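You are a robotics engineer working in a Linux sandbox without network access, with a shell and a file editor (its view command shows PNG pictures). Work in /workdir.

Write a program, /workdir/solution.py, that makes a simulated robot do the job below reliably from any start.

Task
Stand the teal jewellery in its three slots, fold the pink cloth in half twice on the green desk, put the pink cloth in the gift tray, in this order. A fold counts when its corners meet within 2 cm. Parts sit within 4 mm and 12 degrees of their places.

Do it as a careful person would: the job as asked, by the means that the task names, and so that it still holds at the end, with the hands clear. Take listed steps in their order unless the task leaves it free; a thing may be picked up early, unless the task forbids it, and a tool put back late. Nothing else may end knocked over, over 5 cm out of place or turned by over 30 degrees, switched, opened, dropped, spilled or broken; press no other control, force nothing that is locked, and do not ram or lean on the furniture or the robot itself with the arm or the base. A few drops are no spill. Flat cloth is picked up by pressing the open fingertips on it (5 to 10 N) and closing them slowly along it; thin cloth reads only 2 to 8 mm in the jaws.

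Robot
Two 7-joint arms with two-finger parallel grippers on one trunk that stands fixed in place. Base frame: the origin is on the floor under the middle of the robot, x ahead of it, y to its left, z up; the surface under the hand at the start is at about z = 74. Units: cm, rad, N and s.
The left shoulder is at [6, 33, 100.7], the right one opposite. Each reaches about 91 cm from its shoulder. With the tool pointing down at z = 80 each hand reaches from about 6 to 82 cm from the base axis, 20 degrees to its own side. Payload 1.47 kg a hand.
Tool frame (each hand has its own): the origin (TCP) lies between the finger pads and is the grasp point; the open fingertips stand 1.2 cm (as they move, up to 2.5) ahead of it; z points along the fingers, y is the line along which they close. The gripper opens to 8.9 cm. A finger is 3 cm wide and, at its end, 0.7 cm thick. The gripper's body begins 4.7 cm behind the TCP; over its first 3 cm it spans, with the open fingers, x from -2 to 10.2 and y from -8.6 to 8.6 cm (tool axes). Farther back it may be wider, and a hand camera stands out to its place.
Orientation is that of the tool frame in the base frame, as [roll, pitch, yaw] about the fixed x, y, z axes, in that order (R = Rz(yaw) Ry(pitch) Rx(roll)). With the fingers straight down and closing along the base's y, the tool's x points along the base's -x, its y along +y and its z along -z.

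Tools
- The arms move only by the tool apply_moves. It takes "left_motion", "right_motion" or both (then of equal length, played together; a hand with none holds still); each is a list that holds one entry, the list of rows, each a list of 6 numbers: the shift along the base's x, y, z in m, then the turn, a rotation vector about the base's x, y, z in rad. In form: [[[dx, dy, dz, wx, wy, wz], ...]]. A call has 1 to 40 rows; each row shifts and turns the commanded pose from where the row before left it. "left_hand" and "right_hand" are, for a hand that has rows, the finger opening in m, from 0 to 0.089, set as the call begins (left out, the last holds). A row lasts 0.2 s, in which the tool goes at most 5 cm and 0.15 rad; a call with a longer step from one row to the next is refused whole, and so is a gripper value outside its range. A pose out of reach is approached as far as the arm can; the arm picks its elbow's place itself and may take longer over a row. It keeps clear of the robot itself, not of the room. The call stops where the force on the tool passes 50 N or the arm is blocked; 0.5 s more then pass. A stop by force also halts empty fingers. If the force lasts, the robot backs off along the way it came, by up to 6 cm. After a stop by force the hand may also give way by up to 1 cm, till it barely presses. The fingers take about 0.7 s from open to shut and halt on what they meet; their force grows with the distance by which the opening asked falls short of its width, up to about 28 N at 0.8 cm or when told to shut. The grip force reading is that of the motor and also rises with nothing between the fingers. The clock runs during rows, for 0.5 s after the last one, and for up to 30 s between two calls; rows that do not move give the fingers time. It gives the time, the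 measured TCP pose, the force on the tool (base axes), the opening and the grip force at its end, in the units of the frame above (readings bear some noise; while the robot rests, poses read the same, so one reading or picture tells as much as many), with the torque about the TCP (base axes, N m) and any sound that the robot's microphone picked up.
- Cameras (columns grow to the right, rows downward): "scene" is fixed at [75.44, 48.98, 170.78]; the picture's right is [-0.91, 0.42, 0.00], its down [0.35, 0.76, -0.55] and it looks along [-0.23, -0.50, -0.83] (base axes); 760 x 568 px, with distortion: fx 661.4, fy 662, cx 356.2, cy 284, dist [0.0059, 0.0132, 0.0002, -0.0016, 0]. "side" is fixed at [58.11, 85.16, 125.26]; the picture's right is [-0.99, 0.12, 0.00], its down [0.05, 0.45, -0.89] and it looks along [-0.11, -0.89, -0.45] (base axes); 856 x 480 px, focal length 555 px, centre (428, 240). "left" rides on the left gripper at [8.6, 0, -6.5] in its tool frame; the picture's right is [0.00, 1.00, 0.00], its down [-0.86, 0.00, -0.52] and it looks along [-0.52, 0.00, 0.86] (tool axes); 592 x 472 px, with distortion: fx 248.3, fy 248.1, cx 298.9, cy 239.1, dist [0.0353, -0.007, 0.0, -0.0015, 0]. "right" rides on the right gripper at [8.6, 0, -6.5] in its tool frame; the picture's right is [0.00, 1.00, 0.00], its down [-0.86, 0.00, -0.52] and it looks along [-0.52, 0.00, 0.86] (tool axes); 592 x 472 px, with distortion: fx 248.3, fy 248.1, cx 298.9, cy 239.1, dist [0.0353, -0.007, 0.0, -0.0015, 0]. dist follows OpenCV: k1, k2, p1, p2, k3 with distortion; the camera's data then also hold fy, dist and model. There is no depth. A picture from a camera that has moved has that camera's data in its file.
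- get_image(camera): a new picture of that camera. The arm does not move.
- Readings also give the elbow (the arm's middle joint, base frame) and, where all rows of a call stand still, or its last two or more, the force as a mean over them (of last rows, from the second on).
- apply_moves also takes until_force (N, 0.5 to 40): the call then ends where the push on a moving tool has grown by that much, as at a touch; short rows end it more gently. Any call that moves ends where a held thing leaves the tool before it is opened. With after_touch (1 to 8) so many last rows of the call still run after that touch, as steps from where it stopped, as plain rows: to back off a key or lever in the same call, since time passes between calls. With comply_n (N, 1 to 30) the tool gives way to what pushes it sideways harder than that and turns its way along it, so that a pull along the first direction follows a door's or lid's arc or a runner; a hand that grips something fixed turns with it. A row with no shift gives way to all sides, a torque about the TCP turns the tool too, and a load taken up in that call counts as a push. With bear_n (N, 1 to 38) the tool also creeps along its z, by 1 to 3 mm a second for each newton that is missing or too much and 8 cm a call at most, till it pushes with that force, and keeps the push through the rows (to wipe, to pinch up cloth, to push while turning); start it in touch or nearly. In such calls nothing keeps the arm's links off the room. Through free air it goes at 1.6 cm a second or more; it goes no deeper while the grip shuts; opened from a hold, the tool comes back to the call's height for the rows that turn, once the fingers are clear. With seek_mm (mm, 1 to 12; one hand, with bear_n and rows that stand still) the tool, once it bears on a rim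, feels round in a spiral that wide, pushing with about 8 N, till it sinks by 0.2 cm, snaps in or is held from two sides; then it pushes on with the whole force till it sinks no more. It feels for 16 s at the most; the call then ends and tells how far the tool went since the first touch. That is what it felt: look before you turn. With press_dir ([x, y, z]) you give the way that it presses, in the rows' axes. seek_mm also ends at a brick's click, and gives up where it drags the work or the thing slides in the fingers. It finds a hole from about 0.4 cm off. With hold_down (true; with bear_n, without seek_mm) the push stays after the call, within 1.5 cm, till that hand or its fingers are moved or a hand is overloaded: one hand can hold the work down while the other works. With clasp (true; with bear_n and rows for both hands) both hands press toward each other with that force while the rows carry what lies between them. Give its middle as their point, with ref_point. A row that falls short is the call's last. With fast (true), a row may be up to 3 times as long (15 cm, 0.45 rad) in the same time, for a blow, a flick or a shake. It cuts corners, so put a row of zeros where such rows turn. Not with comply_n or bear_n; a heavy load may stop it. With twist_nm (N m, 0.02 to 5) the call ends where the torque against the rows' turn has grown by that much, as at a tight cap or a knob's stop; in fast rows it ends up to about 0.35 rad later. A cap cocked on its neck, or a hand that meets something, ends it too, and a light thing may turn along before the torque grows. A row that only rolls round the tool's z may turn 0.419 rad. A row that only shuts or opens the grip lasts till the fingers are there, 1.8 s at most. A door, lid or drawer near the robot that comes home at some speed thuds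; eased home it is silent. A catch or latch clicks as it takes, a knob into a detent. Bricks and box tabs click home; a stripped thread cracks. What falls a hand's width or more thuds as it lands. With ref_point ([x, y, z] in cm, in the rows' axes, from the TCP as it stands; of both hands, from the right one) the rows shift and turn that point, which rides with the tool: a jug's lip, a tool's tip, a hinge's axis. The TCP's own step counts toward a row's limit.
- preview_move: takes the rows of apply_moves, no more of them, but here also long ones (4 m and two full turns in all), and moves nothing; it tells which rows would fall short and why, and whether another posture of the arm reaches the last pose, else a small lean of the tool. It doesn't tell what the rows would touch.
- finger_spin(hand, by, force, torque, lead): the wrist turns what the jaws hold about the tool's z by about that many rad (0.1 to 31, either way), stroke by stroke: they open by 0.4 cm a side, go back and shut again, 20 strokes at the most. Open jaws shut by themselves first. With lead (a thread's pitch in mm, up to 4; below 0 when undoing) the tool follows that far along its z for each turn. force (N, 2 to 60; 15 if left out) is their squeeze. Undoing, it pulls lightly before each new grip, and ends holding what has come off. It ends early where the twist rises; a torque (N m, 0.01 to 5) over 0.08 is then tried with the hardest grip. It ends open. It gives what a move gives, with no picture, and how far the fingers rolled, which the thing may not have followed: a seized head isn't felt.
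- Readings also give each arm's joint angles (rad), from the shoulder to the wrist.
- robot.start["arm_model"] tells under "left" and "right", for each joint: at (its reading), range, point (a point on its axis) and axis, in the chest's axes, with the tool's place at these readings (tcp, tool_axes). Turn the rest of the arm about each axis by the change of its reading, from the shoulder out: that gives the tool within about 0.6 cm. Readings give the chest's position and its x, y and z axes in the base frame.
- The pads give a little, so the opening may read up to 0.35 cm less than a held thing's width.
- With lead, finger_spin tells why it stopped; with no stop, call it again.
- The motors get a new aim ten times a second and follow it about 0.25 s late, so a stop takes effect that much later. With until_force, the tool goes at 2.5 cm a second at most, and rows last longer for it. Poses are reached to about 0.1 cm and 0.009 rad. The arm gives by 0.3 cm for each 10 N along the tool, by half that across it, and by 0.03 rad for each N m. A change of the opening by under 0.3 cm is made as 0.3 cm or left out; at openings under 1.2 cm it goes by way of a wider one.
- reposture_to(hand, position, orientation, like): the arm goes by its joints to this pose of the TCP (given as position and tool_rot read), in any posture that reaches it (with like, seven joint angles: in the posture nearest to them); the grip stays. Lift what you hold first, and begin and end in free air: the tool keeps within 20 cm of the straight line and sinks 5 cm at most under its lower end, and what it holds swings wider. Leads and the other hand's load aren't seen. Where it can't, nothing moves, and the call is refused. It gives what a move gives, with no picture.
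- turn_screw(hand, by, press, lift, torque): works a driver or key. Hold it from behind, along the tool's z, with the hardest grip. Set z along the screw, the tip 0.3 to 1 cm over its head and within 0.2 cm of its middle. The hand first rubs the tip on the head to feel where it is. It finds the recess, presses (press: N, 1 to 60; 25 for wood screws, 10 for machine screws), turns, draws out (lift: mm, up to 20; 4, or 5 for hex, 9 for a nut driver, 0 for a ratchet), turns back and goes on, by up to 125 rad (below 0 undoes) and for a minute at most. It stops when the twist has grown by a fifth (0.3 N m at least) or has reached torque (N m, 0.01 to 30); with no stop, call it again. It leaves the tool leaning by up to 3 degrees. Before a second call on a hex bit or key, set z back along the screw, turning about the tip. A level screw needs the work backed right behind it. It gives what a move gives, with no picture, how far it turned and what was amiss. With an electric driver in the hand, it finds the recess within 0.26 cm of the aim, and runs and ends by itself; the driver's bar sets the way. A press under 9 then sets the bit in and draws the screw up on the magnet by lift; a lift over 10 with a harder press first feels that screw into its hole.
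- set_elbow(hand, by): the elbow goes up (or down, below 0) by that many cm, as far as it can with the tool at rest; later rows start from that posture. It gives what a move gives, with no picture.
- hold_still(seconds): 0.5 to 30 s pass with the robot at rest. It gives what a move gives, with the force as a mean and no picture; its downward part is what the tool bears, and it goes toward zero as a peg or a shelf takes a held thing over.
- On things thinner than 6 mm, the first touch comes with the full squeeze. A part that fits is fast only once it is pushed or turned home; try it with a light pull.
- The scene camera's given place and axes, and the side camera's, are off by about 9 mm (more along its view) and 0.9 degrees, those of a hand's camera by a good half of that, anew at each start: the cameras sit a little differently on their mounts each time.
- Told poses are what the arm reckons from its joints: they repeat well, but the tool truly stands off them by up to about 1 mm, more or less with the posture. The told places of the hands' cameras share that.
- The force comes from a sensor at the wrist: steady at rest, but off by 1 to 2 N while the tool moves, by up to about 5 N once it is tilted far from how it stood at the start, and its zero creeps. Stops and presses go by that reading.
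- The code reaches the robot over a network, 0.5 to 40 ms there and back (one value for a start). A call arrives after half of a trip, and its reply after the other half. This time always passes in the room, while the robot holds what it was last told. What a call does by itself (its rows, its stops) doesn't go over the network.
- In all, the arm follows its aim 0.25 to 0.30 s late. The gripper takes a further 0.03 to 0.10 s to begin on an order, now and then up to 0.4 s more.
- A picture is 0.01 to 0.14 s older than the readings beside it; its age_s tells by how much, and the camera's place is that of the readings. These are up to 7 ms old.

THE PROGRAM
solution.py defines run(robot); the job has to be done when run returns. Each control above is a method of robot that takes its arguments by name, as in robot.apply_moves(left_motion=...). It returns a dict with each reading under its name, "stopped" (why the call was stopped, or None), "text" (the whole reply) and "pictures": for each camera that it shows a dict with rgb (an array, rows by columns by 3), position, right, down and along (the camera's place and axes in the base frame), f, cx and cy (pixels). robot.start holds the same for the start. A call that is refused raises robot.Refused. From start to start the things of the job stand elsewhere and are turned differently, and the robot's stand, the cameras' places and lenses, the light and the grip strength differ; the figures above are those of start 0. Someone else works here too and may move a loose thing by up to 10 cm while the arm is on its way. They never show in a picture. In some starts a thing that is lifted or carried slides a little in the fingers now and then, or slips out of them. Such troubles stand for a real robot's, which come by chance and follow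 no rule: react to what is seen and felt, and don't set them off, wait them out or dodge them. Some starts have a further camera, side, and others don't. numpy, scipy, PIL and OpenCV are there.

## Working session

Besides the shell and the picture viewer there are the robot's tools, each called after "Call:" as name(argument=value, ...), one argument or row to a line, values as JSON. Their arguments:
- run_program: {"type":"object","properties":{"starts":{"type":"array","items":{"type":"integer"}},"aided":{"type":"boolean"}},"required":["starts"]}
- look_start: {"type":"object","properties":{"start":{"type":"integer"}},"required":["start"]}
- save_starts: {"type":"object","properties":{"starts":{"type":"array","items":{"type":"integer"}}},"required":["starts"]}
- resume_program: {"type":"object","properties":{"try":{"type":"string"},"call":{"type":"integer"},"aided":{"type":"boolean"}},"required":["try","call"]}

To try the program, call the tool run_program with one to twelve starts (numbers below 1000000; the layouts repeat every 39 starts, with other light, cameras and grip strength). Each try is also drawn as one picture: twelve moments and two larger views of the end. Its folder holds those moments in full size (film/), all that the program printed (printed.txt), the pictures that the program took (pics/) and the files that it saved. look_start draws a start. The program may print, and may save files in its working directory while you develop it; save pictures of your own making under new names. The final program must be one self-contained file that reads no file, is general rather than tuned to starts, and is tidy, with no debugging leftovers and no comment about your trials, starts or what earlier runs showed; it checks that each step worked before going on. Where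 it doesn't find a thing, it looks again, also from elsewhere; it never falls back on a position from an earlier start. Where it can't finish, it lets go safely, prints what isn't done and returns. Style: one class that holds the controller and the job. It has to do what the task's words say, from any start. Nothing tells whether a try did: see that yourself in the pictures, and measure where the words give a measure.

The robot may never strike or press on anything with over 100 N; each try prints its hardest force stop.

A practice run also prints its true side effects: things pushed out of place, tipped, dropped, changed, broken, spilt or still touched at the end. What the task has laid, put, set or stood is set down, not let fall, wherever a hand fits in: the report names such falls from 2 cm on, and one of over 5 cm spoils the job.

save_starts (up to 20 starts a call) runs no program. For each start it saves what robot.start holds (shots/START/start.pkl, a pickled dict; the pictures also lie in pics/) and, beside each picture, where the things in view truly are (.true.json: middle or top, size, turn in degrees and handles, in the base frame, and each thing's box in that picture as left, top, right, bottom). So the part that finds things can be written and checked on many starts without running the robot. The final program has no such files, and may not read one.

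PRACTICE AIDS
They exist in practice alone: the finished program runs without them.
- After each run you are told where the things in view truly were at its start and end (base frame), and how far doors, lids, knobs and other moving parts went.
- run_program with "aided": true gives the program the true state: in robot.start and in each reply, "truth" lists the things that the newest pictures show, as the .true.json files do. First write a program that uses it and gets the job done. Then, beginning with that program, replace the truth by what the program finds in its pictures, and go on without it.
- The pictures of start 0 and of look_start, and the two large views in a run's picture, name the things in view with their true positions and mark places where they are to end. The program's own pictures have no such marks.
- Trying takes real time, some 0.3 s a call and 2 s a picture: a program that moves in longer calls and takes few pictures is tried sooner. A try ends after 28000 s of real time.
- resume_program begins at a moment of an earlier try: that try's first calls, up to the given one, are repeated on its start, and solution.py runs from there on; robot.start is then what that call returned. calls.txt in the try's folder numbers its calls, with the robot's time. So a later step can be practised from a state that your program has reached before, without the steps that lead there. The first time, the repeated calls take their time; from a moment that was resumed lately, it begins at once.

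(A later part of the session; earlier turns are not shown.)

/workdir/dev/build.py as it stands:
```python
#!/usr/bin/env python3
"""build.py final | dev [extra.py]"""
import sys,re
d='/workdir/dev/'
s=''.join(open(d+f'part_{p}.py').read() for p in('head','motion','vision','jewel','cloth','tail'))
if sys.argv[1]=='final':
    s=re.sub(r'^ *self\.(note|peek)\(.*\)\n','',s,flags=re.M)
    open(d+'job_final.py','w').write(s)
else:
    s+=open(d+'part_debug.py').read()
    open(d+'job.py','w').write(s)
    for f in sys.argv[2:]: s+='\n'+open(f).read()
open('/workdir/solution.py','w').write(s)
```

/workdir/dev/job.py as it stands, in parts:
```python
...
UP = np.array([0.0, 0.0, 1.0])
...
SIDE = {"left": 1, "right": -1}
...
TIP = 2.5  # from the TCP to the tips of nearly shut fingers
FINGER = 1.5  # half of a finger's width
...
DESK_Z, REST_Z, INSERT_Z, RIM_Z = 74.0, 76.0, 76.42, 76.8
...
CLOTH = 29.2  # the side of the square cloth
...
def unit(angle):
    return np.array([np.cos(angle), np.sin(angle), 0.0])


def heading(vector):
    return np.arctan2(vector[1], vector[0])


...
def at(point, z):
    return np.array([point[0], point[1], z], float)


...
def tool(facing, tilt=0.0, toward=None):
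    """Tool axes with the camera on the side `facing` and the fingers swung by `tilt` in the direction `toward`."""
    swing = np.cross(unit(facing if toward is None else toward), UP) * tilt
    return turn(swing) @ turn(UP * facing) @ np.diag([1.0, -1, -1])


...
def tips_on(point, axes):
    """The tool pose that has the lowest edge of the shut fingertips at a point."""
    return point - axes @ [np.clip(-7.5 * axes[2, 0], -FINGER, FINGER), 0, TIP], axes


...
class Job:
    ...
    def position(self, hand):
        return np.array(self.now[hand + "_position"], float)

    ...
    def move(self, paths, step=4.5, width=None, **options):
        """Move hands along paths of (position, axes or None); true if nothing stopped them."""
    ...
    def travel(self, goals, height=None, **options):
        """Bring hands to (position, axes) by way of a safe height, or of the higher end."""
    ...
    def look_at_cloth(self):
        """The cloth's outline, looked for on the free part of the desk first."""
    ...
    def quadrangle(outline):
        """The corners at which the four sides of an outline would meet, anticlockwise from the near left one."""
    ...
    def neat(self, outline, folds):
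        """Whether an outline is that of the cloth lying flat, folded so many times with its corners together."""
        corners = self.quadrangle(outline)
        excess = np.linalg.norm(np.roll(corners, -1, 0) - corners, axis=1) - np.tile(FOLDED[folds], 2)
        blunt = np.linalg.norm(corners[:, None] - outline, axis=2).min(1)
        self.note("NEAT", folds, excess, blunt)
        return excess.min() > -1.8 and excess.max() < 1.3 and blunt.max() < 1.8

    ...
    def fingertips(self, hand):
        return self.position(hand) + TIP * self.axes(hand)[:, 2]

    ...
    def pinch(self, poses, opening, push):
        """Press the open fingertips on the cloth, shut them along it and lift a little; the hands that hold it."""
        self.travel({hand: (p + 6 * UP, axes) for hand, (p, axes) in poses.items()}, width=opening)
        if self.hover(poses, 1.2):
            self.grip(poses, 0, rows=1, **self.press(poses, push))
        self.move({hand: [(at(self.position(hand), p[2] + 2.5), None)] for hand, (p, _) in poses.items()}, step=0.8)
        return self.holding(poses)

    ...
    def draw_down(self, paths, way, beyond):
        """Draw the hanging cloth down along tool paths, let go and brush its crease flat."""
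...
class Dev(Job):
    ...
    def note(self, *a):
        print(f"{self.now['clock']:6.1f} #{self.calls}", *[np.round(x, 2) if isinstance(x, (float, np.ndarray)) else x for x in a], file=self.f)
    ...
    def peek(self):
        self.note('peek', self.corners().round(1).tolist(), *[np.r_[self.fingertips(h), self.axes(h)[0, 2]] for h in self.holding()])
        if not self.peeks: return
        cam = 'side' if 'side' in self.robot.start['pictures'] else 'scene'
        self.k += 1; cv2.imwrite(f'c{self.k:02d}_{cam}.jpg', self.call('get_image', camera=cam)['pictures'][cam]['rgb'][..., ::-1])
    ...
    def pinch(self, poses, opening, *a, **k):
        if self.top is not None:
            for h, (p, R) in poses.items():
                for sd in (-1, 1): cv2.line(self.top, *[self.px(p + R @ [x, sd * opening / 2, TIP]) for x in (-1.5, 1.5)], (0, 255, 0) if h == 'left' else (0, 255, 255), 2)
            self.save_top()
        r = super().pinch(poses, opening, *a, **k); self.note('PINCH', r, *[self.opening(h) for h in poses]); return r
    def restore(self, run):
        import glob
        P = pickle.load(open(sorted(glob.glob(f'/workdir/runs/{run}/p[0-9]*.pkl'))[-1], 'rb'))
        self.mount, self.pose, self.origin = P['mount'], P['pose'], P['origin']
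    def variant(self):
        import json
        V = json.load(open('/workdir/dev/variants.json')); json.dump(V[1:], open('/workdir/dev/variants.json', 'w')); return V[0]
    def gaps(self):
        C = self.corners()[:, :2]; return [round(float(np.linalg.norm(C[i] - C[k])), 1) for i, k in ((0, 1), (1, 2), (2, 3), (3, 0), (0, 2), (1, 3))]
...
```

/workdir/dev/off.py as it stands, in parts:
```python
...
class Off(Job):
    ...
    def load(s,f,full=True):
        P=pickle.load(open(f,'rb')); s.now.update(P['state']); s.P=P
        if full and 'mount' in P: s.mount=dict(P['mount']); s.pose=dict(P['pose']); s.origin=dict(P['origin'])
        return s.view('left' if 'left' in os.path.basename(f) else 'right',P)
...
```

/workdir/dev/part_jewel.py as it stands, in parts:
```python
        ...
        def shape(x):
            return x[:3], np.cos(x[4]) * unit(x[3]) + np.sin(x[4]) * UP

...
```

View /workdir/view/a.png

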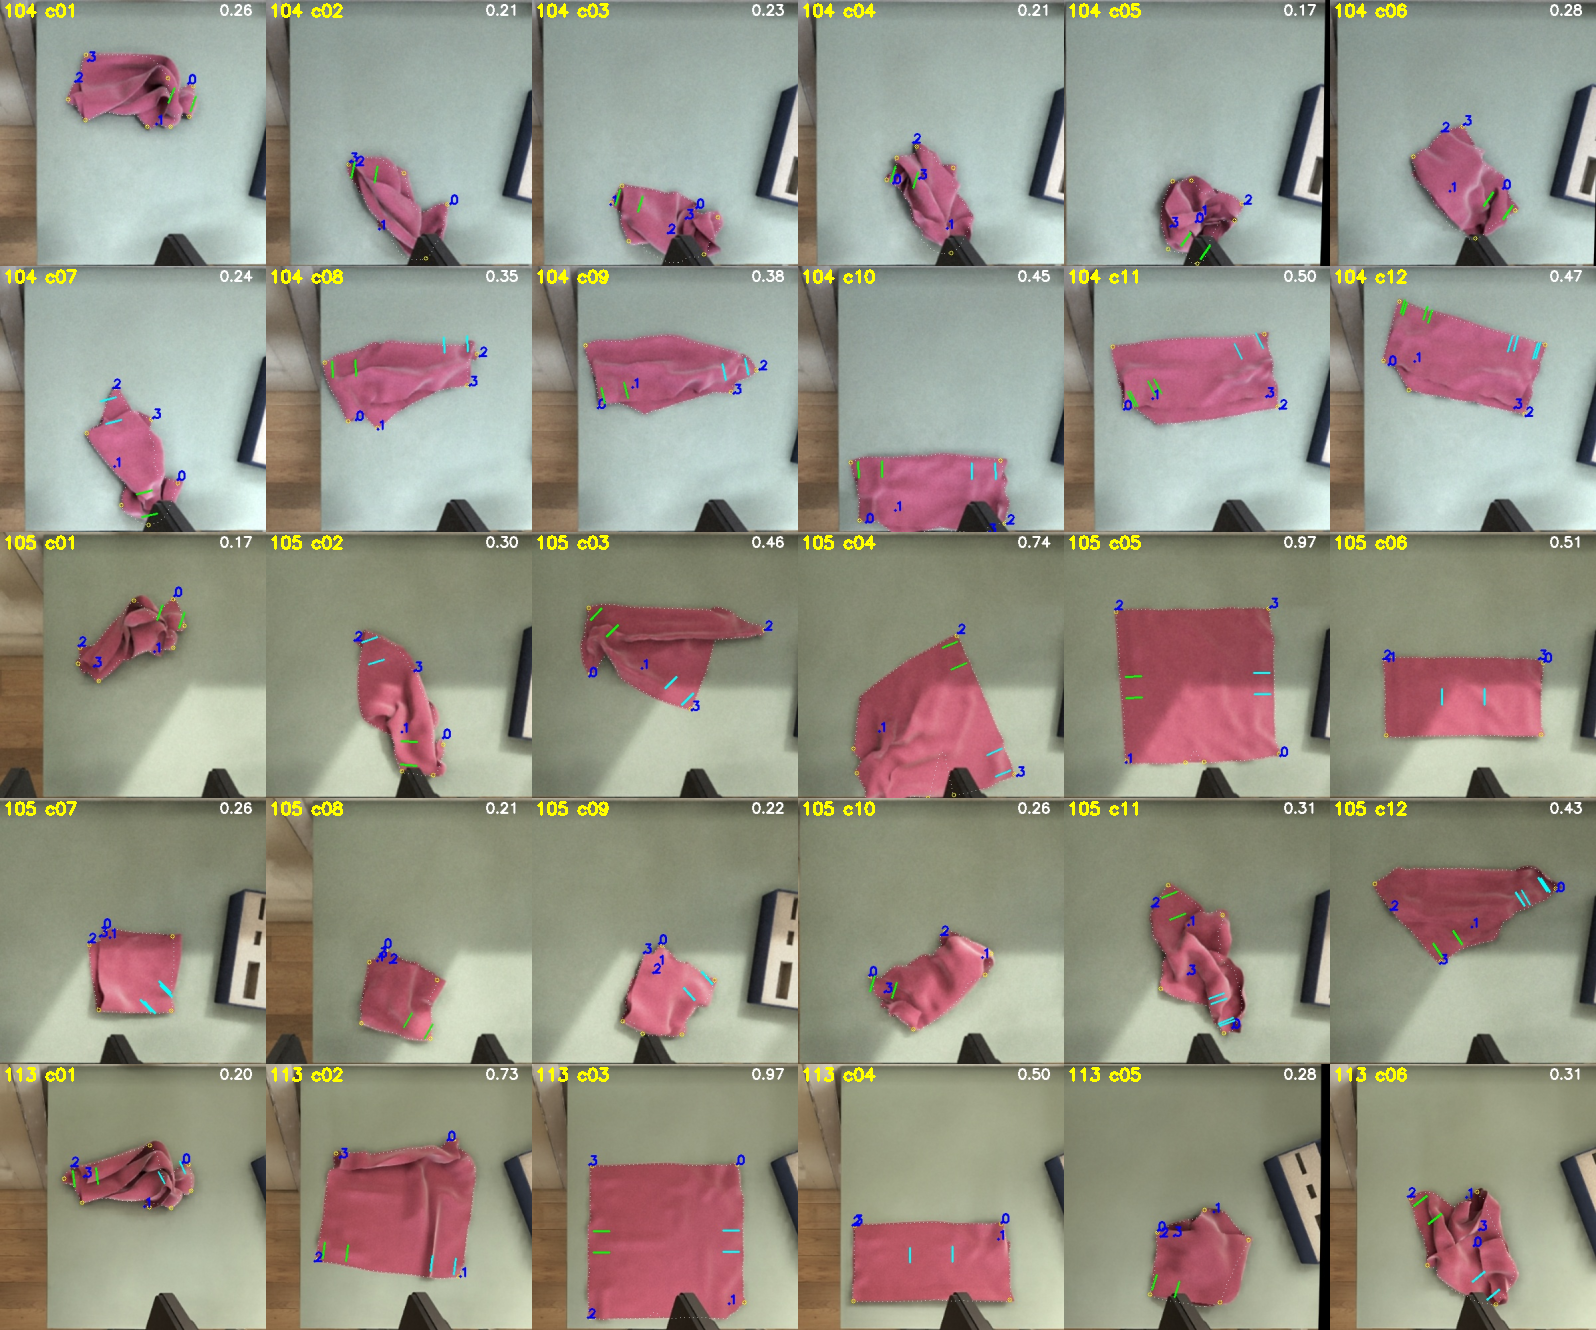

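```bash
cd /workdir; for s in 101:158:194 105:127:142 113:84:99; do IFS=: read a b c <<<$s; echo == $a; awk -v b=$b -v c=$c '{n=substr($2,2)+0} n>=b&&n<=c' runs/041_start$a/log.txt | grep -v "pic \|NEAT" | sed 's/ q \[.*\]//' | grep "peek\|TOP\|PINCH\|apply r" | cut -c1-170; done
```

```text
== 101
 293.2 #158 TOP 7 0.51 [[54.8, -3.2, 74.4], [55.1, 26.1, 74.1], [54.9, 26.3, 74.1], [55.4, -2.8, 74.5]] [29.3, 0.3, 29.1, 0.7, 29.5, 28.9]
    297.9 #160 apply r n8 [47.76 11.63 82.45] F [-0.2 -0.3  0.2] w 8.0 0.1 
    298.8 #161 apply r n2 [47.94 11.61 77.8 ] F [ 0.1 -0.4  0.5] w 8.0 0.0 
    299.9 #162 apply r n3 [47.8  11.67 76.65] F [0.3 0.1 0.5] w 8.0 0.1 
    301.8 #163 apply r n3 [48.1  11.92 75.74] F [-0.2 -0.3 11.2] w 7.88 4.2 
    307.3 #164 apply r n1 [48.16 12.1  76.67] F [ 1.4  1.9 12.9] w 0.39 8.3 
    308.4 #165 apply r n3 [47.8  11.56 77.83] F [-0.1 -0.1 -0.1] w 0.39 8.0 
 308.4 #165 PINCH ['right'] 0.39
    312.6 #166 apply r n18 [68.78  4.69 89.43] F [0.1 0.  0. ] w 0.39 7.9 
 313.6 #167 peek [[71.4, 10.1, 74.6], [68.4, 10.4, 74.6], [68.2, 10.6, 75.1], [71.0, 12.1, 75.5]] [69.99  4.71 87.31  0.5 ]
    318.1 #168 apply r n20 [40.84  4.64 77.37] F [ 0.2 -0.1  0.1] w 0.39 7.7 
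 318.1 #168 peek [[54.3, 11.7, 74.6], [54.1, 11.7, 74.5], [52.4, 12.5, 74.7], [53.7, 12.5, 74.9]] [42.09  4.64 75.2   0.5 ]
    319.5 #169 apply r n3 [40.82  4.63 77.32] F [-0.1 -0.3  0.3] w 2.26 0.1 
    321.8 #170 apply r n9 [34.78  4.56 86.3 ] F [-0.2 -0.6  0.3] w 2.26 0.0 
    325.3 #171 apply r n15 [ 45.17  -2.26 104.09] F [-0.1 -0.6  0.4] w 8.89 0.1 
 325.3 #173 TOP 8 0.25 [[54.4, 11.7, 74.6], [54.1, 11.6, 74.4], [52.4, 12.5, 74.7], [53.7, 12.5, 74.9]] [0.3, 1.9, 1.3, 1.1, 2.2, 1.0]
    331.5 #175 apply r n16 [41.25  5.36 82.64] F [0.  0.4 0.4] w 6.01 0.1 
    332.4 #176 apply r n2 [41.22  5.26 77.59] F [-0.3 -0.2  0.2] w 6.01 0.1 
    333.4 #177 apply r n2 [41.25  5.27 76.72] F [ 0.1 -0.5  0.2] w 6.01 0.0 
    334.5 #178 apply r n3 [41.53  5.39 76.19] F [ 0.2 -3.4 11.4] w 6.12 2.9 
    337.0 #179 apply r n1 [41.42  5.72 76.69] F [-1.1  1.  12.7] w 0.27 27.9 
    338.2 #180 apply r n3 [41.23  5.33 78.23] F [-0.2 -0.5  0. ] w 0.27 27.9 
 338.2 #180 PINCH ['right'] 0.27
    340.7 #181 apply r n10 [48.23  5.06 97.92] F [-0.1 -0.5  0.1] w 0.27 27.7 
    345.5 #182 apply r n20 [ 63.69 -32.69  91.87] F [ 0.2 -0.4  0.6] w 0.27 27.8 
 346.5 #184 peek [[68.7, -36.8, 79.8], [68.0, -33.2, 76.5], [67.9, -33.0, 77.4], [70.3, -37.0, 81.0]] [ 63.69 -32.68  89.41   0.  ]
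    350.3 #185 apply r n16 [ 63.78 -16.39  77.92] F [-0.5 -0.3  0.8] w 0.27 28.3 
 350.3 #185 peek [[69.2, -27.6, 75.4], [67.8, -29.0, 74.9], [69.9, -28.1, 75.1], [69.9, -26.6, 75.7]] [ 63.78 -16.39  75.42   0.  ]
    351.6 #186 apply r n3 [ 63.77 -16.4   77.91] F [-0.2  0.   0.6] w 2.26 0.1 
    353.6 #187 apply r n7 [ 63.78 -13.37  86.89] F [ 0.1 -0.1  0.6] w 2.26 0.1 
    354.9 #188 apply r n1 [ 63.79 -13.37  86.89] F [0.  0.  0.7] w 8.89 0.0 
    356.4 #189 apply r n5 [ 60.01 -20.73  98.04] F [0.2 0.1 0.4] w 8.89 0.0 
    359.9 #191 apply r n9 [ 63.78 -20.72  96.38] F [-0.1 -0.4  0.3] w 8.89 0.1 
    363.6 #193 apply r n16 [ 63.76 -20.73  96.39] F [ 0.2 -0.2  0.5] w 8.89 0.1 
 363.6 #194 TOP 9 0.26 [[68.7, -27.0, 75.5], [67.9, -28.5, 74.8], [69.8, -27.7, 75.1], [69.6, -25.6, 75.6]] [1.7, 2.1, 2.1, 1.7, 1.3, 3.4]
== 105
 245.1 #127 TOP 6 0.51 [[50.6, -5.9, 74.1], [50.7, 23.3, 74.3], [51.1, 24.3, 74.6], [51.0, -5.0, 74.4]] [29.2, 1.1, 29.3, 1.0, 30.2, 28.3]
    250.4 #129 apply r n8 [43.96  9.29 82.52] F [-0.1  0.2  0. ] w 7.99 0.1 
    252.0 #130 apply r n2 [43.98  9.3  77.66] F [-0.2  0.1  0. ] w 7.99 0.1 
    252.9 #131 apply r n2 [43.86  9.28 76.68] F [-0.3  0.3  0.1] w 7.99 0.2 
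    254.1 #132 apply r n3 [44.04  9.49 75.66] F [-1.1 -1.3 11.1] w 8.18 4.2 
    257.0 #133 apply r n1 [44.25  9.54 76.74] F [ 1.  -1.1 14.3] w 0.7 19.8 
    258.1 #134 apply r n3 [43.86  9.27 77.98] F [-0.2  0.1  0.1] w 0.37 10.2 
 258.1 #134 PINCH ['right'] 0.37
    262.2 #135 apply r n18 [61.83  2.31 89.44] F [-0.2  0.4 -0.1] w 0.33 9.9 
 263.2 #136 peek [[65.4, 8.1, 74.7], [61.7, 8.1, 75.4], [62.5, 10.1, 75.9], [65.3, 8.9, 76.9]] [63.05  2.3  87.3   0.5 ]
    267.7 #137 apply r n19 [36.76  2.3  77.41] F [0.  0.  0.9] w 0.37 10.2 
 267.7 #137 peek [[50.5, 8.2, 74.5], [48.7, 7.0, 74.0], [47.8, 11.0, 74.1], [48.9, 8.7, 74.4]] [38.01  2.3  75.24  0.5 ]
    269.0 #138 apply r n3 [36.74  2.31 77.38] F [-0.1  0.2  0.4] w 2.26 0.0 
    271.4 #139 apply r n9 [30.66  2.26 86.37] F [ 0.   0.2 -0.1] w 2.26 0.0 
    274.9 #140 apply r n15 [ 35.06  -4.75 104.05] F [-0.2  0.2  0.2] w 8.88 0.0 
 274.9 #142 TOP 7 0.26 [[50.6, 8.2, 74.4], [48.7, 7.0, 74.0], [47.8, 11.0, 74.1], [48.9, 8.8, 74.3]] [2.2, 4.1, 2.5, 1.8, 4.0, 1.8]
== 113
 161.2 #84 TOP 4 0.5 [[65.0, 8.2, 74.6], [61.9, 8.8, 75.2], [64.5, 36.2, 74.1], [64.8, 35.8, 74.2]] [3.2, 27.5, 0.5, 27.6, 28.0, 27.2]
    166.6 #86 apply r n8 [58.08 21.4  82.92] F [ 0.5 -0.2 -0.1] w 8.0 0.1 
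    168.3 #87 apply r n2 [58.15 21.39 78.03] F [0.6 0.1 0.2] w 8.0 0.1 
    169.2 #88 apply r n2 [58.04 21.38 77.11] F [0.5 0.1 0. ] w 8.0 0.1 
    170.4 #89 apply r n3 [58.17 21.47 75.99] F [-0.3 -1.2  6.7] w 8.11 2.8 
    173.5 #90 apply r n1 [58.38 21.81 76.86] F [ 0.2  0.3 13. ] w 0.24 27.6 
    174.9 #91 apply r n4 [58.04 21.37 77.9 ] F [0.5 0.2 0. ] w 0.2 28.4 
 174.9 #91 PINCH ['right'] 0.2
    179.4 #92 apply r n19 [77.57 14.37 88.18] F [-0.1 -0.1 -0.1] w 0.2 27.9 
 180.4 #93 peek [[82.5, 19.6, 77.3], [84.3, 9.8, 75.9], [72.4, 17.6, 74.3], [78.2, 16.4, 75.3]] [79.92 14.35 87.35  0.94]
    184.9 #94 apply r n20 [50.57 14.29 77.36] F [ 0.7 -0.2  0.3] w 0.2 27.9 
 184.9 #94 peek [[63.5, 20.0, 74.1], [67.1, 9.4, 76.2], [62.4, 19.4, 74.1], [62.5, 16.9, 74.4]] [51.83 14.28 75.2   0.5 ]
    186.3 #95 apply r n3 [50.55 14.38 77.34] F [ 0.4 -0.1  0.2] w 2.33 0.0 
    188.6 #96 apply r n9 [44.63 14.39 86.32] F [0.5 0.  0.3] w 2.33 0.0 
    192.2 #97 apply r n15 [ 54.74   7.31 104.06] F [0.2 0.1 0. ] w 8.88 0.0 
 192.2 #99 TOP 5 0.28 [[63.5, 20.0, 74.1], [67.0, 9.4, 76.2], [62.4, 19.4, 74.1], [62.5, 16.9, 74.4]] [11.2, 11.0, 2.5, 3.3, 1.3, 8.7]
```

```bash
cd /workdir; which gcc cc g++ clang rustc go tcc; python3 -c "import mujoco" ; python3 -c "import numba"; nproc; cat dev/x5.py | head -30; sed -n '156,160p' runs/041_start101/calls.txt | cut -c1-150
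```

```text
2
def MAIN(j):
    v=j.variant(); j.restore(v['run']); j.peeks=True
    for a,b in v['pairs']+[(None,None)]:
        o=j.look_at_cloth(); j.neat(o,0); q=j.quadrangle(o); print(np.linalg.norm(np.roll(q,-1,0)-q,axis=1).round(1),j.gaps()[:4])
        if a is None: break
        T=j.tips(o); P=j.plan_pair(*[min(T,key=lambda t:np.linalg.norm(t['point']-q[k])) for k in(a,b)])
        j.choose_pair=lambda *x: P
        j.spread(o,[])
156 293.2 s reposture_to
157 293.2 s get_image
158 293.2 s get_image
159 295.4 s apply_moves
160 297.9 s apply_moveswhich: no gcc in (/usr/local/sbin:/usr/local/bin:/usr/sbin:/usr/bin:/sbin:/bin)
which: no cc in (/usr/local/sbin:/usr/local/bin:/usr/sbin:/usr/bin:/sbin:/bin)
which: no g++ in (/usr/local/sbin:/usr/local/bin:/usr/sbin:/usr/bin:/sbin:/bin)
which: no clang in (/usr/local/sbin:/usr/local/bin:/usr/sbin:/usr/bin:/sbin:/bin)
which: no rustc in (/usr/local/sbin:/usr/local/bin:/usr/sbin:/usr/bin:/sbin:/bin)
which: no go in (/usr/local/sbin:/usr/local/bin:/usr/sbin:/usr/bin:/sbin:/bin)
which: no tcc in (/usr/local/sbin:/usr/local/bin:/usr/sbin:/usr/bin:/sbin:/bin)
Traceback (most recent call last):
  File "<string>", line 1, in <module>
    import numba
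ModuleNotFoundError: No module named 'numba'
```

```bash
cd /workdir; cat > dev/x7.py <<'E'
def swung(facing, *swings):
    v = sum(t * unit(a) for t, a in swings)
    return tool(facing, np.linalg.norm(v), heading(v))
def fold2(j, q, v):
    far, near = (q[2] + q[3]) / 2, (q[0] + q[1]) / 2
    line = unit(heading(far - near)); lean = dict(left=np.radians(v.get('lf', 5)), right=np.radians(v.get('ln', 20)))
    ins = v.get('inset', 2.2); w = v['w']
    poses = {}
    for h, p in (('left', far), ('right', near)):
        f = heading(SIDE[h] * line); R = tool(f, -lean[h])
        P, _ = tips_on(at(p - SIDE[h] * ins * line, DESK_Z), R)
        P += unit(f) * np.clip(-7.5 * R[2, 0], -FINGER, FINGER) * 0.6
        poses[h] = (P, R)
    j.travel({h: (p + 7 * UP + 5 * SIDE[h] * line, R) for h, (p, R) in poses.items()}, width=w)
    if len(j.pinch(poses, w, v['f'])) < 2: print('missed'); return
    span = np.linalg.norm(j.fingertips('left') - j.fingertips('right'))
    way = unit(v.get('way', -np.pi / 2)); ln = unit(heading(way) + np.pi / 2)
    bench = j.bench(); hang = CLOTH / 2 + 0.7 - w / 2
    end = at(v['end'], DESK_Z); run = v.get('run', 26)
    pts = [end - l * way + z * UP for l, z in ((run, hang + 2), (0.65 * run, hang - 1.5), (0.45 * run, hang - 5), (4, 2), (0, 1.2))]
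    paths = {}
    for h in SIDE:
        f = heading(SIDE[h] * ln); R = swung(f, (-lean[h], f), (np.radians(v.get('trail', 30)), heading(-way)))
        paths[h] = [(p + SIDE[h] * span / 2 * ln - TIP * R[:, 2] + 1.5 * np.sin(lean[h]) * UP, R) for p in pts]
    j.move({h: [(at(j.position(h), path[0][0][2]), None), path[0]] for h, path in paths.items()}, step=2.5)
    j.draw_down(paths, way, w / 2 + 2)
    j.move({h: [(j.position(h) + 6 * SIDE[h] * ln, None)] for h in SIDE})
def MAIN(j):
    v = j.variant(); j.restore(v['run']); j.peeks = True; j.note(v)
    q = j.quadrangle(j.look_at_cloth())
    fold2(j, q, v)
    o = j.look_at_cloth(); j.neat(o, 2); print(v, j.gaps())
E
python3 dev/build.py dev dev/x7.py; echo '[{"run":"041_start101","w":5,"f":9,"end":[50,0]}]' > dev/variants.json
```

```text
(no output)
```

Call:
resume_program(
  try="041_start101",
  call=158,
  aided=true,
)

```text
start 101: the program ran to its end; ended at 312 s after 10 calls; force stops 0; side effects: gt cloth is still touched; picture: runs/042_start101/film.png
truly, at the start (base frame, cm): blue gift tray middle [60.0, -20.8, 75.4], turned 90.0 degrees; teal resin bangle middle [43.8, 19.0, 78.2], turned 95.0 degrees; teal resin ring middle [44.4, 11.6, 76.5], turned 95.0 degrees; teal resin pendant middle [44.8, 6.3, 76.7], turned 95.0 degrees; pink cloth middle [62.6, 13.8, 75.7], its own corners [[65.6, 4.0, 74.1], [57.4, 11.2, 74.2], [65.5, 25.7, 74.1], [63.1, 23.5, 76.5]], 22% lying open; green desk top [59.9, -6.2, 74.0], turned -90.0 degrees; gift tray top [63.7, -20.7, 74.4], turned 90.0 degrees; jewellery rest middle [44.2, 13.7, 75.0], turned -85.0 degrees
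truly, at the end (base frame, cm): blue gift tray middle [60.0, -20.8, 75.4], turned 90.0 degrees; teal resin bangle middle [42.4, -37.0, 78.2], turned 155.0 degrees; teal resin ring middle [49.0, -40.2, 76.5], turned 155.0 degrees; teal resin pendant middle [53.9, -42.5, 76.7], turned 154.0 degrees; pink cloth middle [48.3, 11.5, 74.7], its own corners [[54.9, -1.3, 74.4], [55.5, 24.0, 74.1], [55.8, 23.3, 74.1], [55.3, -0.8, 74.5]], 44% lying open; green desk top [59.9, -6.2, 74.0], turned -90.0 degrees; gift tray top [63.7, -20.7, 74.4], turned 90.0 degrees; pattern card middle [73.4, 14.3, 54.3], turned -90.0 degrees
truly, parts that move: door lever turns from 0 (shut) to 40 (open) degrees: -0 at the start, -0 to -0 on the way, -0 at the end
~~^^^^^
  File "solution.py", line 1494, in MAIN
    fold2(j, q, v)
    ~~~~~^^^^^^^^^
  File "solution.py", line 1483, in fold2
    pts = [end - l * way + z * UP for l, z in ((run, hang + 2), (0.65 * run, hang - 1.5), (0.45 * run, hang - 5), (4, 2), (0, 1.2))]
                                                                 ~~~~~^~~~~
TypeError: can't multiply sequence by non-int of type 'float'
```

```bash
cd /workdir; sed -i "s/run = v.get('run', 26)/run = v.get('len', 26)/" dev/x7.py; python3 dev/build.py dev dev/x7.py; echo '[{"run":"041_start101","w":5,"f":9,"end":[50,0]}]' > dev/variants.json; grep -v "pic " runs/042_start101/log.txt | cut -c1-200 | tail -14
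```

```text
    312.4 #10 apply r n3 [42.32 11.65 78.73] F [ 0.3 -0.3  0.2] w 0.39 5.2 q [ 0.58  0.55  0.4   1.95 -0.86  0.65 -1.53] 
 312.4 #10 PINCH ['left', 'right'] 0.47 0.39
Traceback (most recent call last):
  File "solution.py", line 1459, in run
    try: MAIN(job)
         ~~~~^^^^^
  File "solution.py", line 1494, in MAIN
    fold2(j, q, v)
    ~~~~~^^^^^^^^^
  File "solution.py", line 1483, in fold2
    pts = [end - l * way + z * UP for l, z in ((run, hang + 2), (0.65 * run, hang - 1.5), (0.45 * run, hang - 5), (4, 2), (0, 1.2))]
                                                                 ~~~~~^~~~~
TypeError: can't multiply sequence by non-int of type 'float'
 312.4 #10 real 42.7
```

Call:
resume_program(
  try="041_start101",
  call=158,
  aided=true,
)

```text
start 101: the program ran to its end; ended at 326 s after 23 calls; force stops 0; side effects: none; picture: runs/043_start101/film.png
truly, at the start (base frame, cm): blue gift tray middle [60.0, -20.8, 75.4], turned 90.0 degrees; teal resin bangle middle [43.8, 19.0, 78.2], turned 95.0 degrees; teal resin ring middle [44.4, 11.6, 76.5], turned 95.0 degrees; teal resin pendant middle [44.8, 6.3, 76.7], turned 95.0 degrees; pink cloth middle [62.6, 13.8, 75.7], its own corners [[65.6, 4.0, 74.1], [57.4, 11.2, 74.2], [65.5, 25.7, 74.1], [63.1, 23.5, 76.5]], 22% lying open; green desk top [59.9, -6.2, 74.0], turned -90.0 degrees; gift tray top [63.7, -20.7, 74.4], turned 90.0 degrees; jewellery rest middle [44.2, 13.7, 75.0], turned -85.0 degrees
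truly, at the end (base frame, cm): blue gift tray middle [60.0, -20.8, 75.4], turned 90.0 degrees; teal resin bangle middle [42.4, -37.0, 78.2], turned 155.0 degrees; teal resin ring middle [49.0, -40.2, 76.5], turned 155.0 degrees; teal resin pendant middle [53.9, -42.5, 76.7], turned 154.0 degrees; pink cloth middle [50.4, 6.0, 74.4], its own corners [[57.3, 13.3, 74.1], [57.0, 13.4, 74.1], [57.1, 12.9, 74.2], [58.4, 11.2, 74.1]], 27% lying open; green desk top [59.9, -6.2, 74.0], turned -90.0 degrees; gift tray top [63.7, -20.7, 74.4], turned 90.0 degrees; jewellery rest middle [47.1, -39.3, 75.0], turned -25.0 degrees; pattern card middle [73.4, 14.3, 54.3], turned -90.0 degrees
{'run': '041_start101', 'w': 5, 'f': 9, 'end': [50, 0]} [0.3, 0.5, 2.1, 2.4, 0.4, 2.6]
```

```bash
cd /workdir; grep -v "pic " runs/043_start101/log.txt | sed 's/ q \[.*\]//' | cut -c1-200 | grep "peek\|TOP\|NEAT\|PINCH\|#[6789] "; python3 - <<'E'
import cv2,glob,numpy as np
fs=sorted(glob.glob('/workdir/runs/043_start101/c*.jpg')); print([f[-12:] for f in fs])
ims=[cv2.imread(f) for f in fs]
cv2.imwrite('/workdir/view/a.png',np.hstack([cv2.resize(i,(int(i.shape[1]*420/i.shape[0]),420)) for i in ims[1:]]))
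E
```

```text
 294.4 #3 TOP 1 0.5 [[54.8, -3.2, 74.4], [55.1, 26.1, 74.1], [54.9, 26.3, 74.1], [55.4, -2.8, 74.5]] [29.3, 0.3, 29.1, 0.7, 29.5, 28.9]
    303.5 #6 apply l n2 [52.99 11.53 77.78] F [0.5 0.6 1.1] w 4.99 0.1 
    303.5 #6 apply r n2 [42.4  11.68 78.04] F [ 0.1 -0.3  0.5] w 4.99 0.1 
    304.7 #7 apply l n3 [52.91 11.51 76.66] F [1.  0.5 0.6] w 4.99 0.0 
    304.7 #7 apply r n3 [42.36 11.62 77.13] F [ 0.1 -0.4  0.5] w 4.99 0.2 
    305.8 #8 apply l n3 [53.09 11.45 76.54] F [-1.   0.8  9.9] w 5.07 2.0 
    305.8 #8 apply r n3 [42.4  11.76 76.79] F [-0.9 -1.6  8.8] w 5.03 1.3 
    308.1 #9 apply l n1 [53.1  11.49 76.78] F [-0.1  0.5  8.5] w 0.62 24.2 
    308.1 #9 apply r n1 [42.63 11.81 76.99] F [ 1.2 -0.6  8.8] w 0.27 27.7 
 309.8 #10 PINCH ['left', 'right'] 0.31 0.27
 313.7 #12 peek [[56.2, 25.4, 75.4], [56.2, 27.0, 75.5], [56.4, 27.1, 76.3], [58.2, 25.2, 77.2]] [54.8  25.89 88.91 -0.08] [45.23 25.86 89.28  0.33]
 318.3 #14 peek [[57.3, 13.2, 74.1], [57.0, 13.3, 74.1], [57.1, 12.9, 74.2], [58.4, 11.2, 74.1]] [54.71  0.06 75.31 -0.09] [45.26  0.06 75.68  0.33]
 325.7 #22 TOP 4 0.25 [[57.3, 13.3, 74.1], [57.0, 13.4, 74.1], [57.1, 12.9, 74.2], [58.4, 11.2, 74.1]] [0.3, 0.5, 2.1, 2.4, 0.4, 2.6]
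 325.7 #22 NEAT 2 [-0.11 -0.1   0.31  0.18] [0.62 0.54 0.8  1.56]
['/c01_top.jpg', '02_scene.jpg', '03_scene.jpg', '/c04_top.jpg']
```

View /workdir/view/a.png

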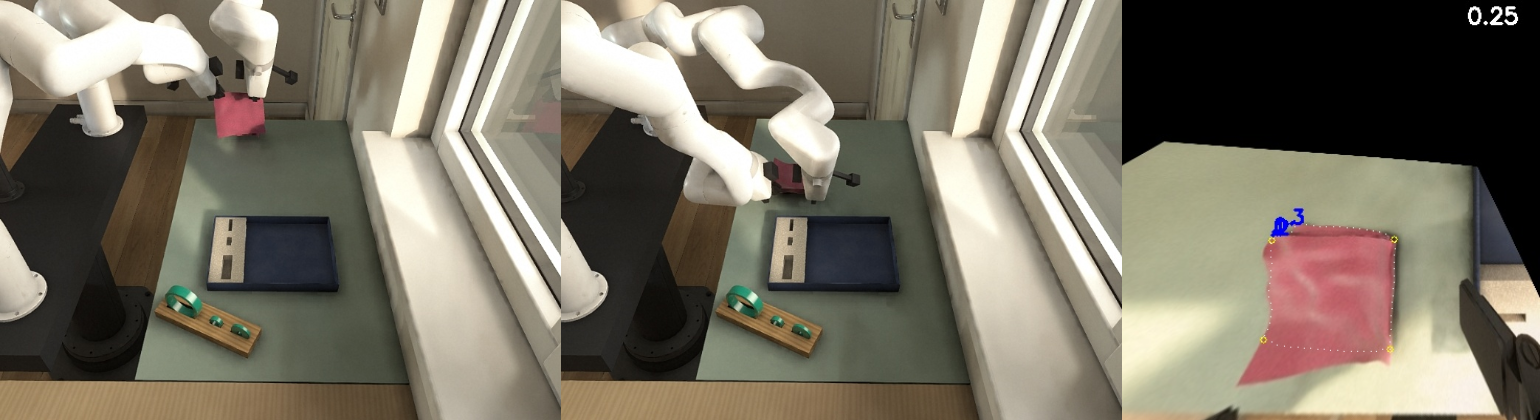

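```bash
cd /workdir; python3 - <<'E'
s=open('dev/x7.py').read()
s=s[:s.index('def MAIN')]+'''def MAIN(j):
    v = j.variant(); j.restore(v['run']); j.peeks = True; j.note(v)
    import glob
    q = j.quadrangle(pickle.load(open(f"/workdir/runs/{v['run']}/{v['top']}_top.pkl", 'rb'))['outline'])
    fold2(j, q, v); j.peek(); j.peeks = False; j.peek()
    print(v, j.gaps())
'''
open('dev/x7.py','w').write(s)
import json
B=dict(run='041_start101',top='c07',end=[50,0])
json.dump([dict(B,w=4,f=7),dict(B,w=4,f=14),dict(B,w=5,f=18),dict(B,w=3,f=10)],open('dev/variants.json','w'))
E
python3 dev/build.py dev dev/x7.py; grep "#1[6-9] \|#2[0-2] " runs/043_start101/log.txt | cut -c1-260
```

```text
    319.9 #16 apply l n3 [54.91 -1.18 77.47] F [1.  0.5 0.7] w 2.3 0.0 q [ 0.73  1.06  0.01  0.98 -0.32  1.54  0.82] 
    319.9 #16 apply r n3 [44.44 -1.15 77.7 ] F [ 0.1 -0.4  0.2] w 2.26 0.2 q [ 0.56  0.44 -0.12  2.49 -0.81 -0.49 -1.83] 
    321.7 #17 apply l n8 [54.68 -5.61 77.45] F [0.8 0.5 0.5] w 2.3 0.0 q [ 0.8   1.39 -0.05  0.37 -0.25  1.81  0.77]  left hand out of reach, approached as far as the arm can: row 4 (row 4: the arm is stretched; short by 1.8 cm 
    321.7 #17 apply r n8 [44.5  -5.7  79.54] F [-0.1 -0.6  0.5] w 2.26 0.1 q [ 0.65  0.38 -0.38  2.52 -1.11 -0.56 -1.63]  left hand out of reach, approached as far as the arm can: row 4 (row 4: the arm is stretched; short by 1.8 cm 
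    322.5 #18 apply l n2 [54.81 -5.48 77.46] F [0.9 0.8 0.5] w 2.3 0.1 q [ 0.8   1.39 -0.05  0.37 -0.25  1.81  0.77]  left hand out of reach, approached as far as the arm can: row 1 (row 1: the arm is stretched; short by 3.0 cm 
    322.5 #18 apply r n2 [41.49 -5.71 79.6 ] F [ 0.1 -0.5 -0.2] w 2.26 0.1 q [ 0.73  0.32 -0.41  2.64 -0.97 -0.57 -1.75]  left hand out of reach, approached as far as the arm can: row 1 (row 1: the arm is stretched; short by 3.0 cm 
    323.5 #19 apply l n29 [54.68 -5.43 82.17] F [0.5 0.3 0.2] w 8.89 0.1 q [ 0.83  1.29 -0.15  0.42 -0.18  1.85  0.74]  left hand out of reach, approached as far as the arm can: row 2 (row 2: the arm is stretched; short by 3.7 cm 
    323.5 #19 apply r n29 [41.53 -5.67 86.52] F [ 0.  -0.3 -0.1] w 8.85 0.1 q [ 0.63  0.1  -0.36  2.49 -1.65 -0.43 -1.08]  left hand out of reach, approached as far as the arm can: row 2 (row 2: the arm is stretched; short by 3.7 cm 
    325.7 #20 apply r n25 [42.51 -4.76 91.53] F [-0.1 -0.4  0.4] w 8.85 0.2 q [ 1.08  0.07 -0.54  2.13 -2.8  -0.42  1.19]  right hand out of reach, approached as far as the arm can: row 8 (row 8: the arm would meet the other arm; sho
 325.7 #21 pic 3 left
 325.7 #22 pic 4 right
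 325.7 #22 TOP 4 0.25 [[57.3, 13.3, 74.1], [57.0, 13.4, 74.1], [57.1, 12.9, 74.2], [58.4, 11.2, 74.1]] [0.3, 0.5, 2.1, 2.4, 0.4, 2.6]
 325.7 #22 NEAT 2 [-0.11 -0.1   0.31  0.18] [0.62 0.54 0.8  1.56]
 325.7 #22 real 100.39
```

Call:
resume_program(
  try="041_start101",
  call=158,
  aided=true,
)

```text
start 101: the program ran to its end; ended at 324 s after 16 calls; force stops 0; side effects: none; picture: runs/044_start101/film.png
truly, at the start (base frame, cm): blue gift tray middle [60.0, -20.8, 75.4], turned 90.0 degrees; teal resin bangle middle [43.8, 19.0, 78.2], turned 95.0 degrees; teal resin ring middle [44.4, 11.6, 76.5], turned 95.0 degrees; teal resin pendant middle [44.8, 6.3, 76.7], turned 95.0 degrees; pink cloth middle [62.6, 13.8, 75.7], its own corners [[65.6, 4.0, 74.1], [57.4, 11.2, 74.2], [65.5, 25.7, 74.1], [63.1, 23.5, 76.5]], 22% lying open; green desk top [59.9, -6.2, 74.0], turned -90.0 degrees; gift tray top [63.7, -20.7, 74.4], turned 90.0 degrees; jewellery rest middle [44.2, 13.7, 75.0], turned -85.0 degrees
truly, at the end (base frame, cm): blue gift tray middle [60.0, -20.8, 75.4], turned 90.0 degrees; teal resin bangle middle [42.4, -37.0, 78.2], turned 155.0 degrees; teal resin ring middle [49.0, -40.2, 76.5], turned 155.0 degrees; teal resin pendant middle [53.9, -42.5, 76.7], turned 154.0 degrees; pink cloth middle [47.4, 8.0, 74.7], its own corners [[51.3, 17.1, 75.6], [44.7, 18.6, 74.2], [57.0, 13.0, 74.1], [57.1, 12.6, 74.1]], 32% lying open; green desk top [59.9, -6.2, 74.0], turned -90.0 degrees; gift tray top [63.7, -20.7, 74.4], turned 90.0 degrees; jewellery rest middle [47.1, -39.3, 75.0], turned -25.0 degrees; pattern card middle [73.4, 14.3, 54.3], turned -90.0 degrees
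{'run': '041_start101', 'top': 'c07', 'end': [50, 0], 'w': 4, 'f': 7} [6.8, 13.5, 0.4, 7.3, 7.0, 13.8]
```

Call:
resume_program(
  try="041_start101",
  call=158,
  aided=true,
)

```text
start 101: the program ran to its end; ended at 326 s after 16 calls; force stops 0; side effects: none; picture: runs/045_start101/film.png
truly, at the start (base frame, cm): blue gift tray middle [60.0, -20.8, 75.4], turned 90.0 degrees; teal resin bangle middle [43.8, 19.0, 78.2], turned 95.0 degrees; teal resin ring middle [44.4, 11.6, 76.5], turned 95.0 degrees; teal resin pendant middle [44.8, 6.3, 76.7], turned 95.0 degrees; pink cloth middle [62.6, 13.8, 75.7], its own corners [[65.6, 4.0, 74.1], [57.4, 11.2, 74.2], [65.5, 25.7, 74.1], [63.1, 23.5, 76.5]], 22% lying open; green desk top [59.9, -6.2, 74.0], turned -90.0 degrees; gift tray top [63.7, -20.7, 74.4], turned 90.0 degrees; jewellery rest middle [44.2, 13.7, 75.0], turned -85.0 degrees
truly, at the end (base frame, cm): blue gift tray middle [60.0, -20.8, 75.4], turned 90.0 degrees; teal resin bangle middle [42.4, -37.0, 78.2], turned 155.0 degrees; teal resin ring middle [49.0, -40.2, 76.5], turned 155.0 degrees; teal resin pendant middle [53.9, -42.5, 76.7], turned 154.0 degrees; pink cloth middle [50.2, 6.1, 74.5], its own corners [[57.0, 12.9, 74.1], [57.2, 12.8, 74.1], [57.7, 12.6, 74.1], [57.3, 12.4, 74.1]], 25% lying open; green desk top [59.9, -6.2, 74.0], turned -90.0 degrees; gift tray top [63.7, -20.7, 74.4], turned 90.0 degrees; jewellery rest middle [47.1, -39.3, 75.0], turned -25.0 degrees; pattern card middle [73.4, 14.3, 54.3], turned -90.0 degrees
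{'run': '041_start101', 'top': 'c07', 'end': [50, 0], 'w': 4, 'f': 14} [0.2, 0.5, 0.4, 0.6, 0.8, 0.4]
```

Call:
resume_program(
  try="041_start101",
  call=158,
  aided=true,
)

```text
start 101: the program ran to its end; ended at 324 s after 16 calls; force stops 0; side effects: none; picture: runs/046_start101/film.png
truly, at the start (base frame, cm): blue gift tray middle [60.0, -20.8, 75.4], turned 90.0 degrees; teal resin bangle middle [43.8, 19.0, 78.2], turned 95.0 degrees; teal resin ring middle [44.4, 11.6, 76.5], turned 95.0 degrees; teal resin pendant middle [44.8, 6.3, 76.7], turned 95.0 degrees; pink cloth middle [62.6, 13.8, 75.7], its own corners [[65.6, 4.0, 74.1], [57.4, 11.2, 74.2], [65.5, 25.7, 74.1], [63.1, 23.5, 76.5]], 22% lying open; green desk top [59.9, -6.2, 74.0], turned -90.0 degrees; gift tray top [63.7, -20.7, 74.4], turned 90.0 degrees; jewellery rest middle [44.2, 13.7, 75.0], turned -85.0 degrees
truly, at the end (base frame, cm): blue gift tray middle [60.0, -20.8, 75.4], turned 90.0 degrees; teal resin bangle middle [42.4, -37.0, 78.2], turned 155.0 degrees; teal resin ring middle [49.0, -40.2, 76.5], turned 155.0 degrees; teal resin pendant middle [53.9, -42.5, 76.7], turned 154.0 degrees; pink cloth middle [50.3, 5.3, 74.8], its own corners [[58.1, 12.2, 74.1], [58.1, 12.5, 74.1], [58.1, 12.0, 74.2], [50.5, 9.3, 74.1]], 26% lying open; green desk top [59.9, -6.2, 74.0], turned -90.0 degrees; gift tray top [63.7, -20.7, 74.4], turned 90.0 degrees; jewellery rest middle [47.1, -39.3, 75.0], turned -25.0 degrees; pattern card middle [73.4, 14.3, 54.3], turned -90.0 degrees
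{'run': '041_start101', 'top': 'c07', 'end': [50, 0], 'w': 5, 'f': 18} [0.3, 0.5, 8.1, 8.1, 0.2, 8.2]
```

Call:
resume_program(
  try="041_start101",
  call=158,
  aided=true,
)

```text
start 101: the program ran to its end; ended at 325 s after 16 calls; force stops 0; side effects: none; picture: runs/047_start101/film.png
truly, at the start (base frame, cm): blue gift tray middle [60.0, -20.8, 75.4], turned 90.0 degrees; teal resin bangle middle [43.8, 19.0, 78.2], turned 95.0 degrees; teal resin ring middle [44.4, 11.6, 76.5], turned 95.0 degrees; teal resin pendant middle [44.8, 6.3, 76.7], turned 95.0 degrees; pink cloth middle [62.6, 13.8, 75.7], its own corners [[65.6, 4.0, 74.1], [57.4, 11.2, 74.2], [65.5, 25.7, 74.1], [63.1, 23.5, 76.5]], 22% lying open; green desk top [59.9, -6.2, 74.0], turned -90.0 degrees; gift tray top [63.7, -20.7, 74.4], turned 90.0 degrees; jewellery rest middle [44.2, 13.7, 75.0], turned -85.0 degrees
truly, at the end (base frame, cm): blue gift tray middle [60.0, -20.8, 75.4], turned 90.0 degrees; teal resin bangle middle [42.4, -37.0, 78.2], turned 155.0 degrees; teal resin ring middle [49.0, -40.2, 76.5], turned 155.0 degrees; teal resin pendant middle [53.9, -42.5, 76.7], turned 154.0 degrees; pink cloth middle [50.6, 5.8, 74.5], its own corners [[57.3, 12.9, 74.1], [57.3, 13.3, 74.1], [58.3, 11.7, 74.1], [58.5, 10.7, 74.1]], 27% lying open; green desk top [59.9, -6.2, 74.0], turned -90.0 degrees; gift tray top [63.7, -20.7, 74.4], turned 90.0 degrees; jewellery rest middle [47.1, -39.3, 75.0], turned -25.0 degrees; pattern card middle [73.4, 14.3, 54.3], turned -90.0 degrees
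{'run': '041_start101', 'top': 'c07', 'end': [50, 0], 'w': 3, 'f': 10} [0.4, 1.9, 1.0, 2.5, 1.6, 2.9]
```

```bash
cd /workdir; for r in 044 045 046 047; do echo $r; grep -v "pic " runs/${r}_start101/log.txt | sed 's/ q \[.*\]//' | cut -c1-160 | grep "#[567] a\|#9 peek"; done; python3 - <<'E'
import cv2,glob,numpy as np
rows=[]
for r in('044','045','046','047'):
    fs=sorted(glob.glob(f'/workdir/runs/{r}_start101/c*.jpg'))
    ims=[cv2.imread(f) for f in fs]
    rows.append(np.vstack([cv2.resize(ims[0][80:210,260:390],(390,390),interpolation=cv2.INTER_CUBIC),cv2.resize(ims[2][170:300,260:390],(390,390),interpolation=cv2.INTER_CUBIC)]))
cv2.imwrite('/workdir/view/a.png',np.hstack(rows))
E
```

```text
044
    304.3 #5 apply l n3 [53.01 11.6  76.72] F [-0.3  0.3  7.2] w 3.98 0.2 
    304.3 #5 apply r n3 [42.38 11.79 76.88] F [-0.8 -1.4  7.6] w 4.06 0.4 
    309.9 #6 apply l n1 [53.06 11.57 76.77] F [-0.8  0.5  7.1] w 0.23 6.7 
    309.9 #6 apply r n1 [42.44 11.81 76.96] F [1.5 0.7 6.8] w 0.27 6.9 
    311.2 #7 apply l n4 [52.93 11.62 78.74] F [0.8 0.9 0.4] w 0.23 5.9 
    311.2 #7 apply r n4 [42.33 11.63 78.76] F [ 0.2 -0.3  0.3] w 0.2 4.5 
 315.3 #9 peek [[52.4, 22.7, 74.1], [43.8, 31.1, 74.1], [56.3, 26.2, 76.7], [56.5, 26.0, 76.2]] [54.8  26.02 89.41 -0.08] [45.19 26.01 89.88  0.32]
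045
    304.9 #5 apply l n3 [53.28 11.44 76.69] F [-1.5  1.1 13.4] w 4.06 1.7 
    304.9 #5 apply r n3 [42.49 12.   76.85] F [-0.1 -0.8 13.5] w 4.02 0.9 
    310.5 #6 apply l n1 [53.33 11.46 76.75] F [-1.9  2.1 15. ] w 0.31 9.1 
    310.5 #6 apply r n1 [42.66 11.87 76.94] F [ 0.8 -2.7 15.1] w 0.35 10.7 
    311.8 #7 apply l n4 [52.96 11.63 78.19] F [0.8 0.5 0.6] w 0.27 7.9 
    311.8 #7 apply r n4 [42.42 11.62 78.42] F [ 0.5 -0.4  0.3] w 0.23 8.2 
 315.9 #9 peek [[55.7, 25.0, 75.9], [56.8, 27.3, 76.9], [57.5, 27.1, 77.5], [57.0, 24.6, 76.3]] [54.74 25.97 89.43 -0.08] [45.22 25.99 89.84  0.33]
046
    305.3 #5 apply l n3 [53.37 11.48 76.47] F [-0.9  0.5 15.2] w 5.15 3.7 
    305.3 #5 apply r n3 [42.53 11.98 76.72] F [ 0.  -0.5 14.4] w 4.88 3.1 
    310.9 #6 apply l n1 [53.5  11.44 76.74] F [-0.1  1.  17.5] w 0.47 8.1 
    310.9 #6 apply r n1 [42.66 12.09 76.95] F [ 1.4 -0.9 18.1] w 0.27 27.8 
    312.3 #7 apply l n4 [52.99 11.68 77.95] F [0.9 0.4 0.9] w 0.39 5.2 
    312.3 #7 apply r n4 [42.27 11.68 78.01] F [0.1 0.  0.3] w 0.27 28.0 
 316.3 #9 peek [[56.0, 24.8, 75.7], [56.8, 26.9, 75.9], [56.5, 27.6, 76.9], [55.2, 25.5, 77.5]] [54.79 26.04 88.94 -0.08] [45.14 25.91 89.35  0.33]
047
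    304.1 #5 apply l n3 [53.09 11.55 76.78] F [-0.7  1.4  9.4] w 3.0 0.1 
    304.1 #5 apply r n3 [42.38 11.81 76.99] F [-0.6 -2.2 11.3] w 3.0 0.9 
    309.6 #6 apply l n1 [53.17 11.55 76.77] F [0.6 0.8 8.9] w 0.27 10.8 
    309.6 #6 apply r n1 [42.58 11.72 76.98] F [ 1.7 -1.4 10.3] w 0.35 4.3 
    310.9 #7 apply l n3 [52.93 11.56 78.5 ] F [0.1 0.7 0.5] w 0.27 10.9 
    310.9 #7 apply r n3 [42.34 11.64 78.73] F [ 0.8 -0.4  0.2] w 0.2 28.3 
 314.9 #9 peek [[56.0, 25.0, 76.6], [56.7, 27.1, 76.5], [57.6, 27.8, 78.3], [57.9, 24.4, 77.6]] [54.77 26.06 89.98 -0.08] [45.25 25.97 90.32  0.32]
```

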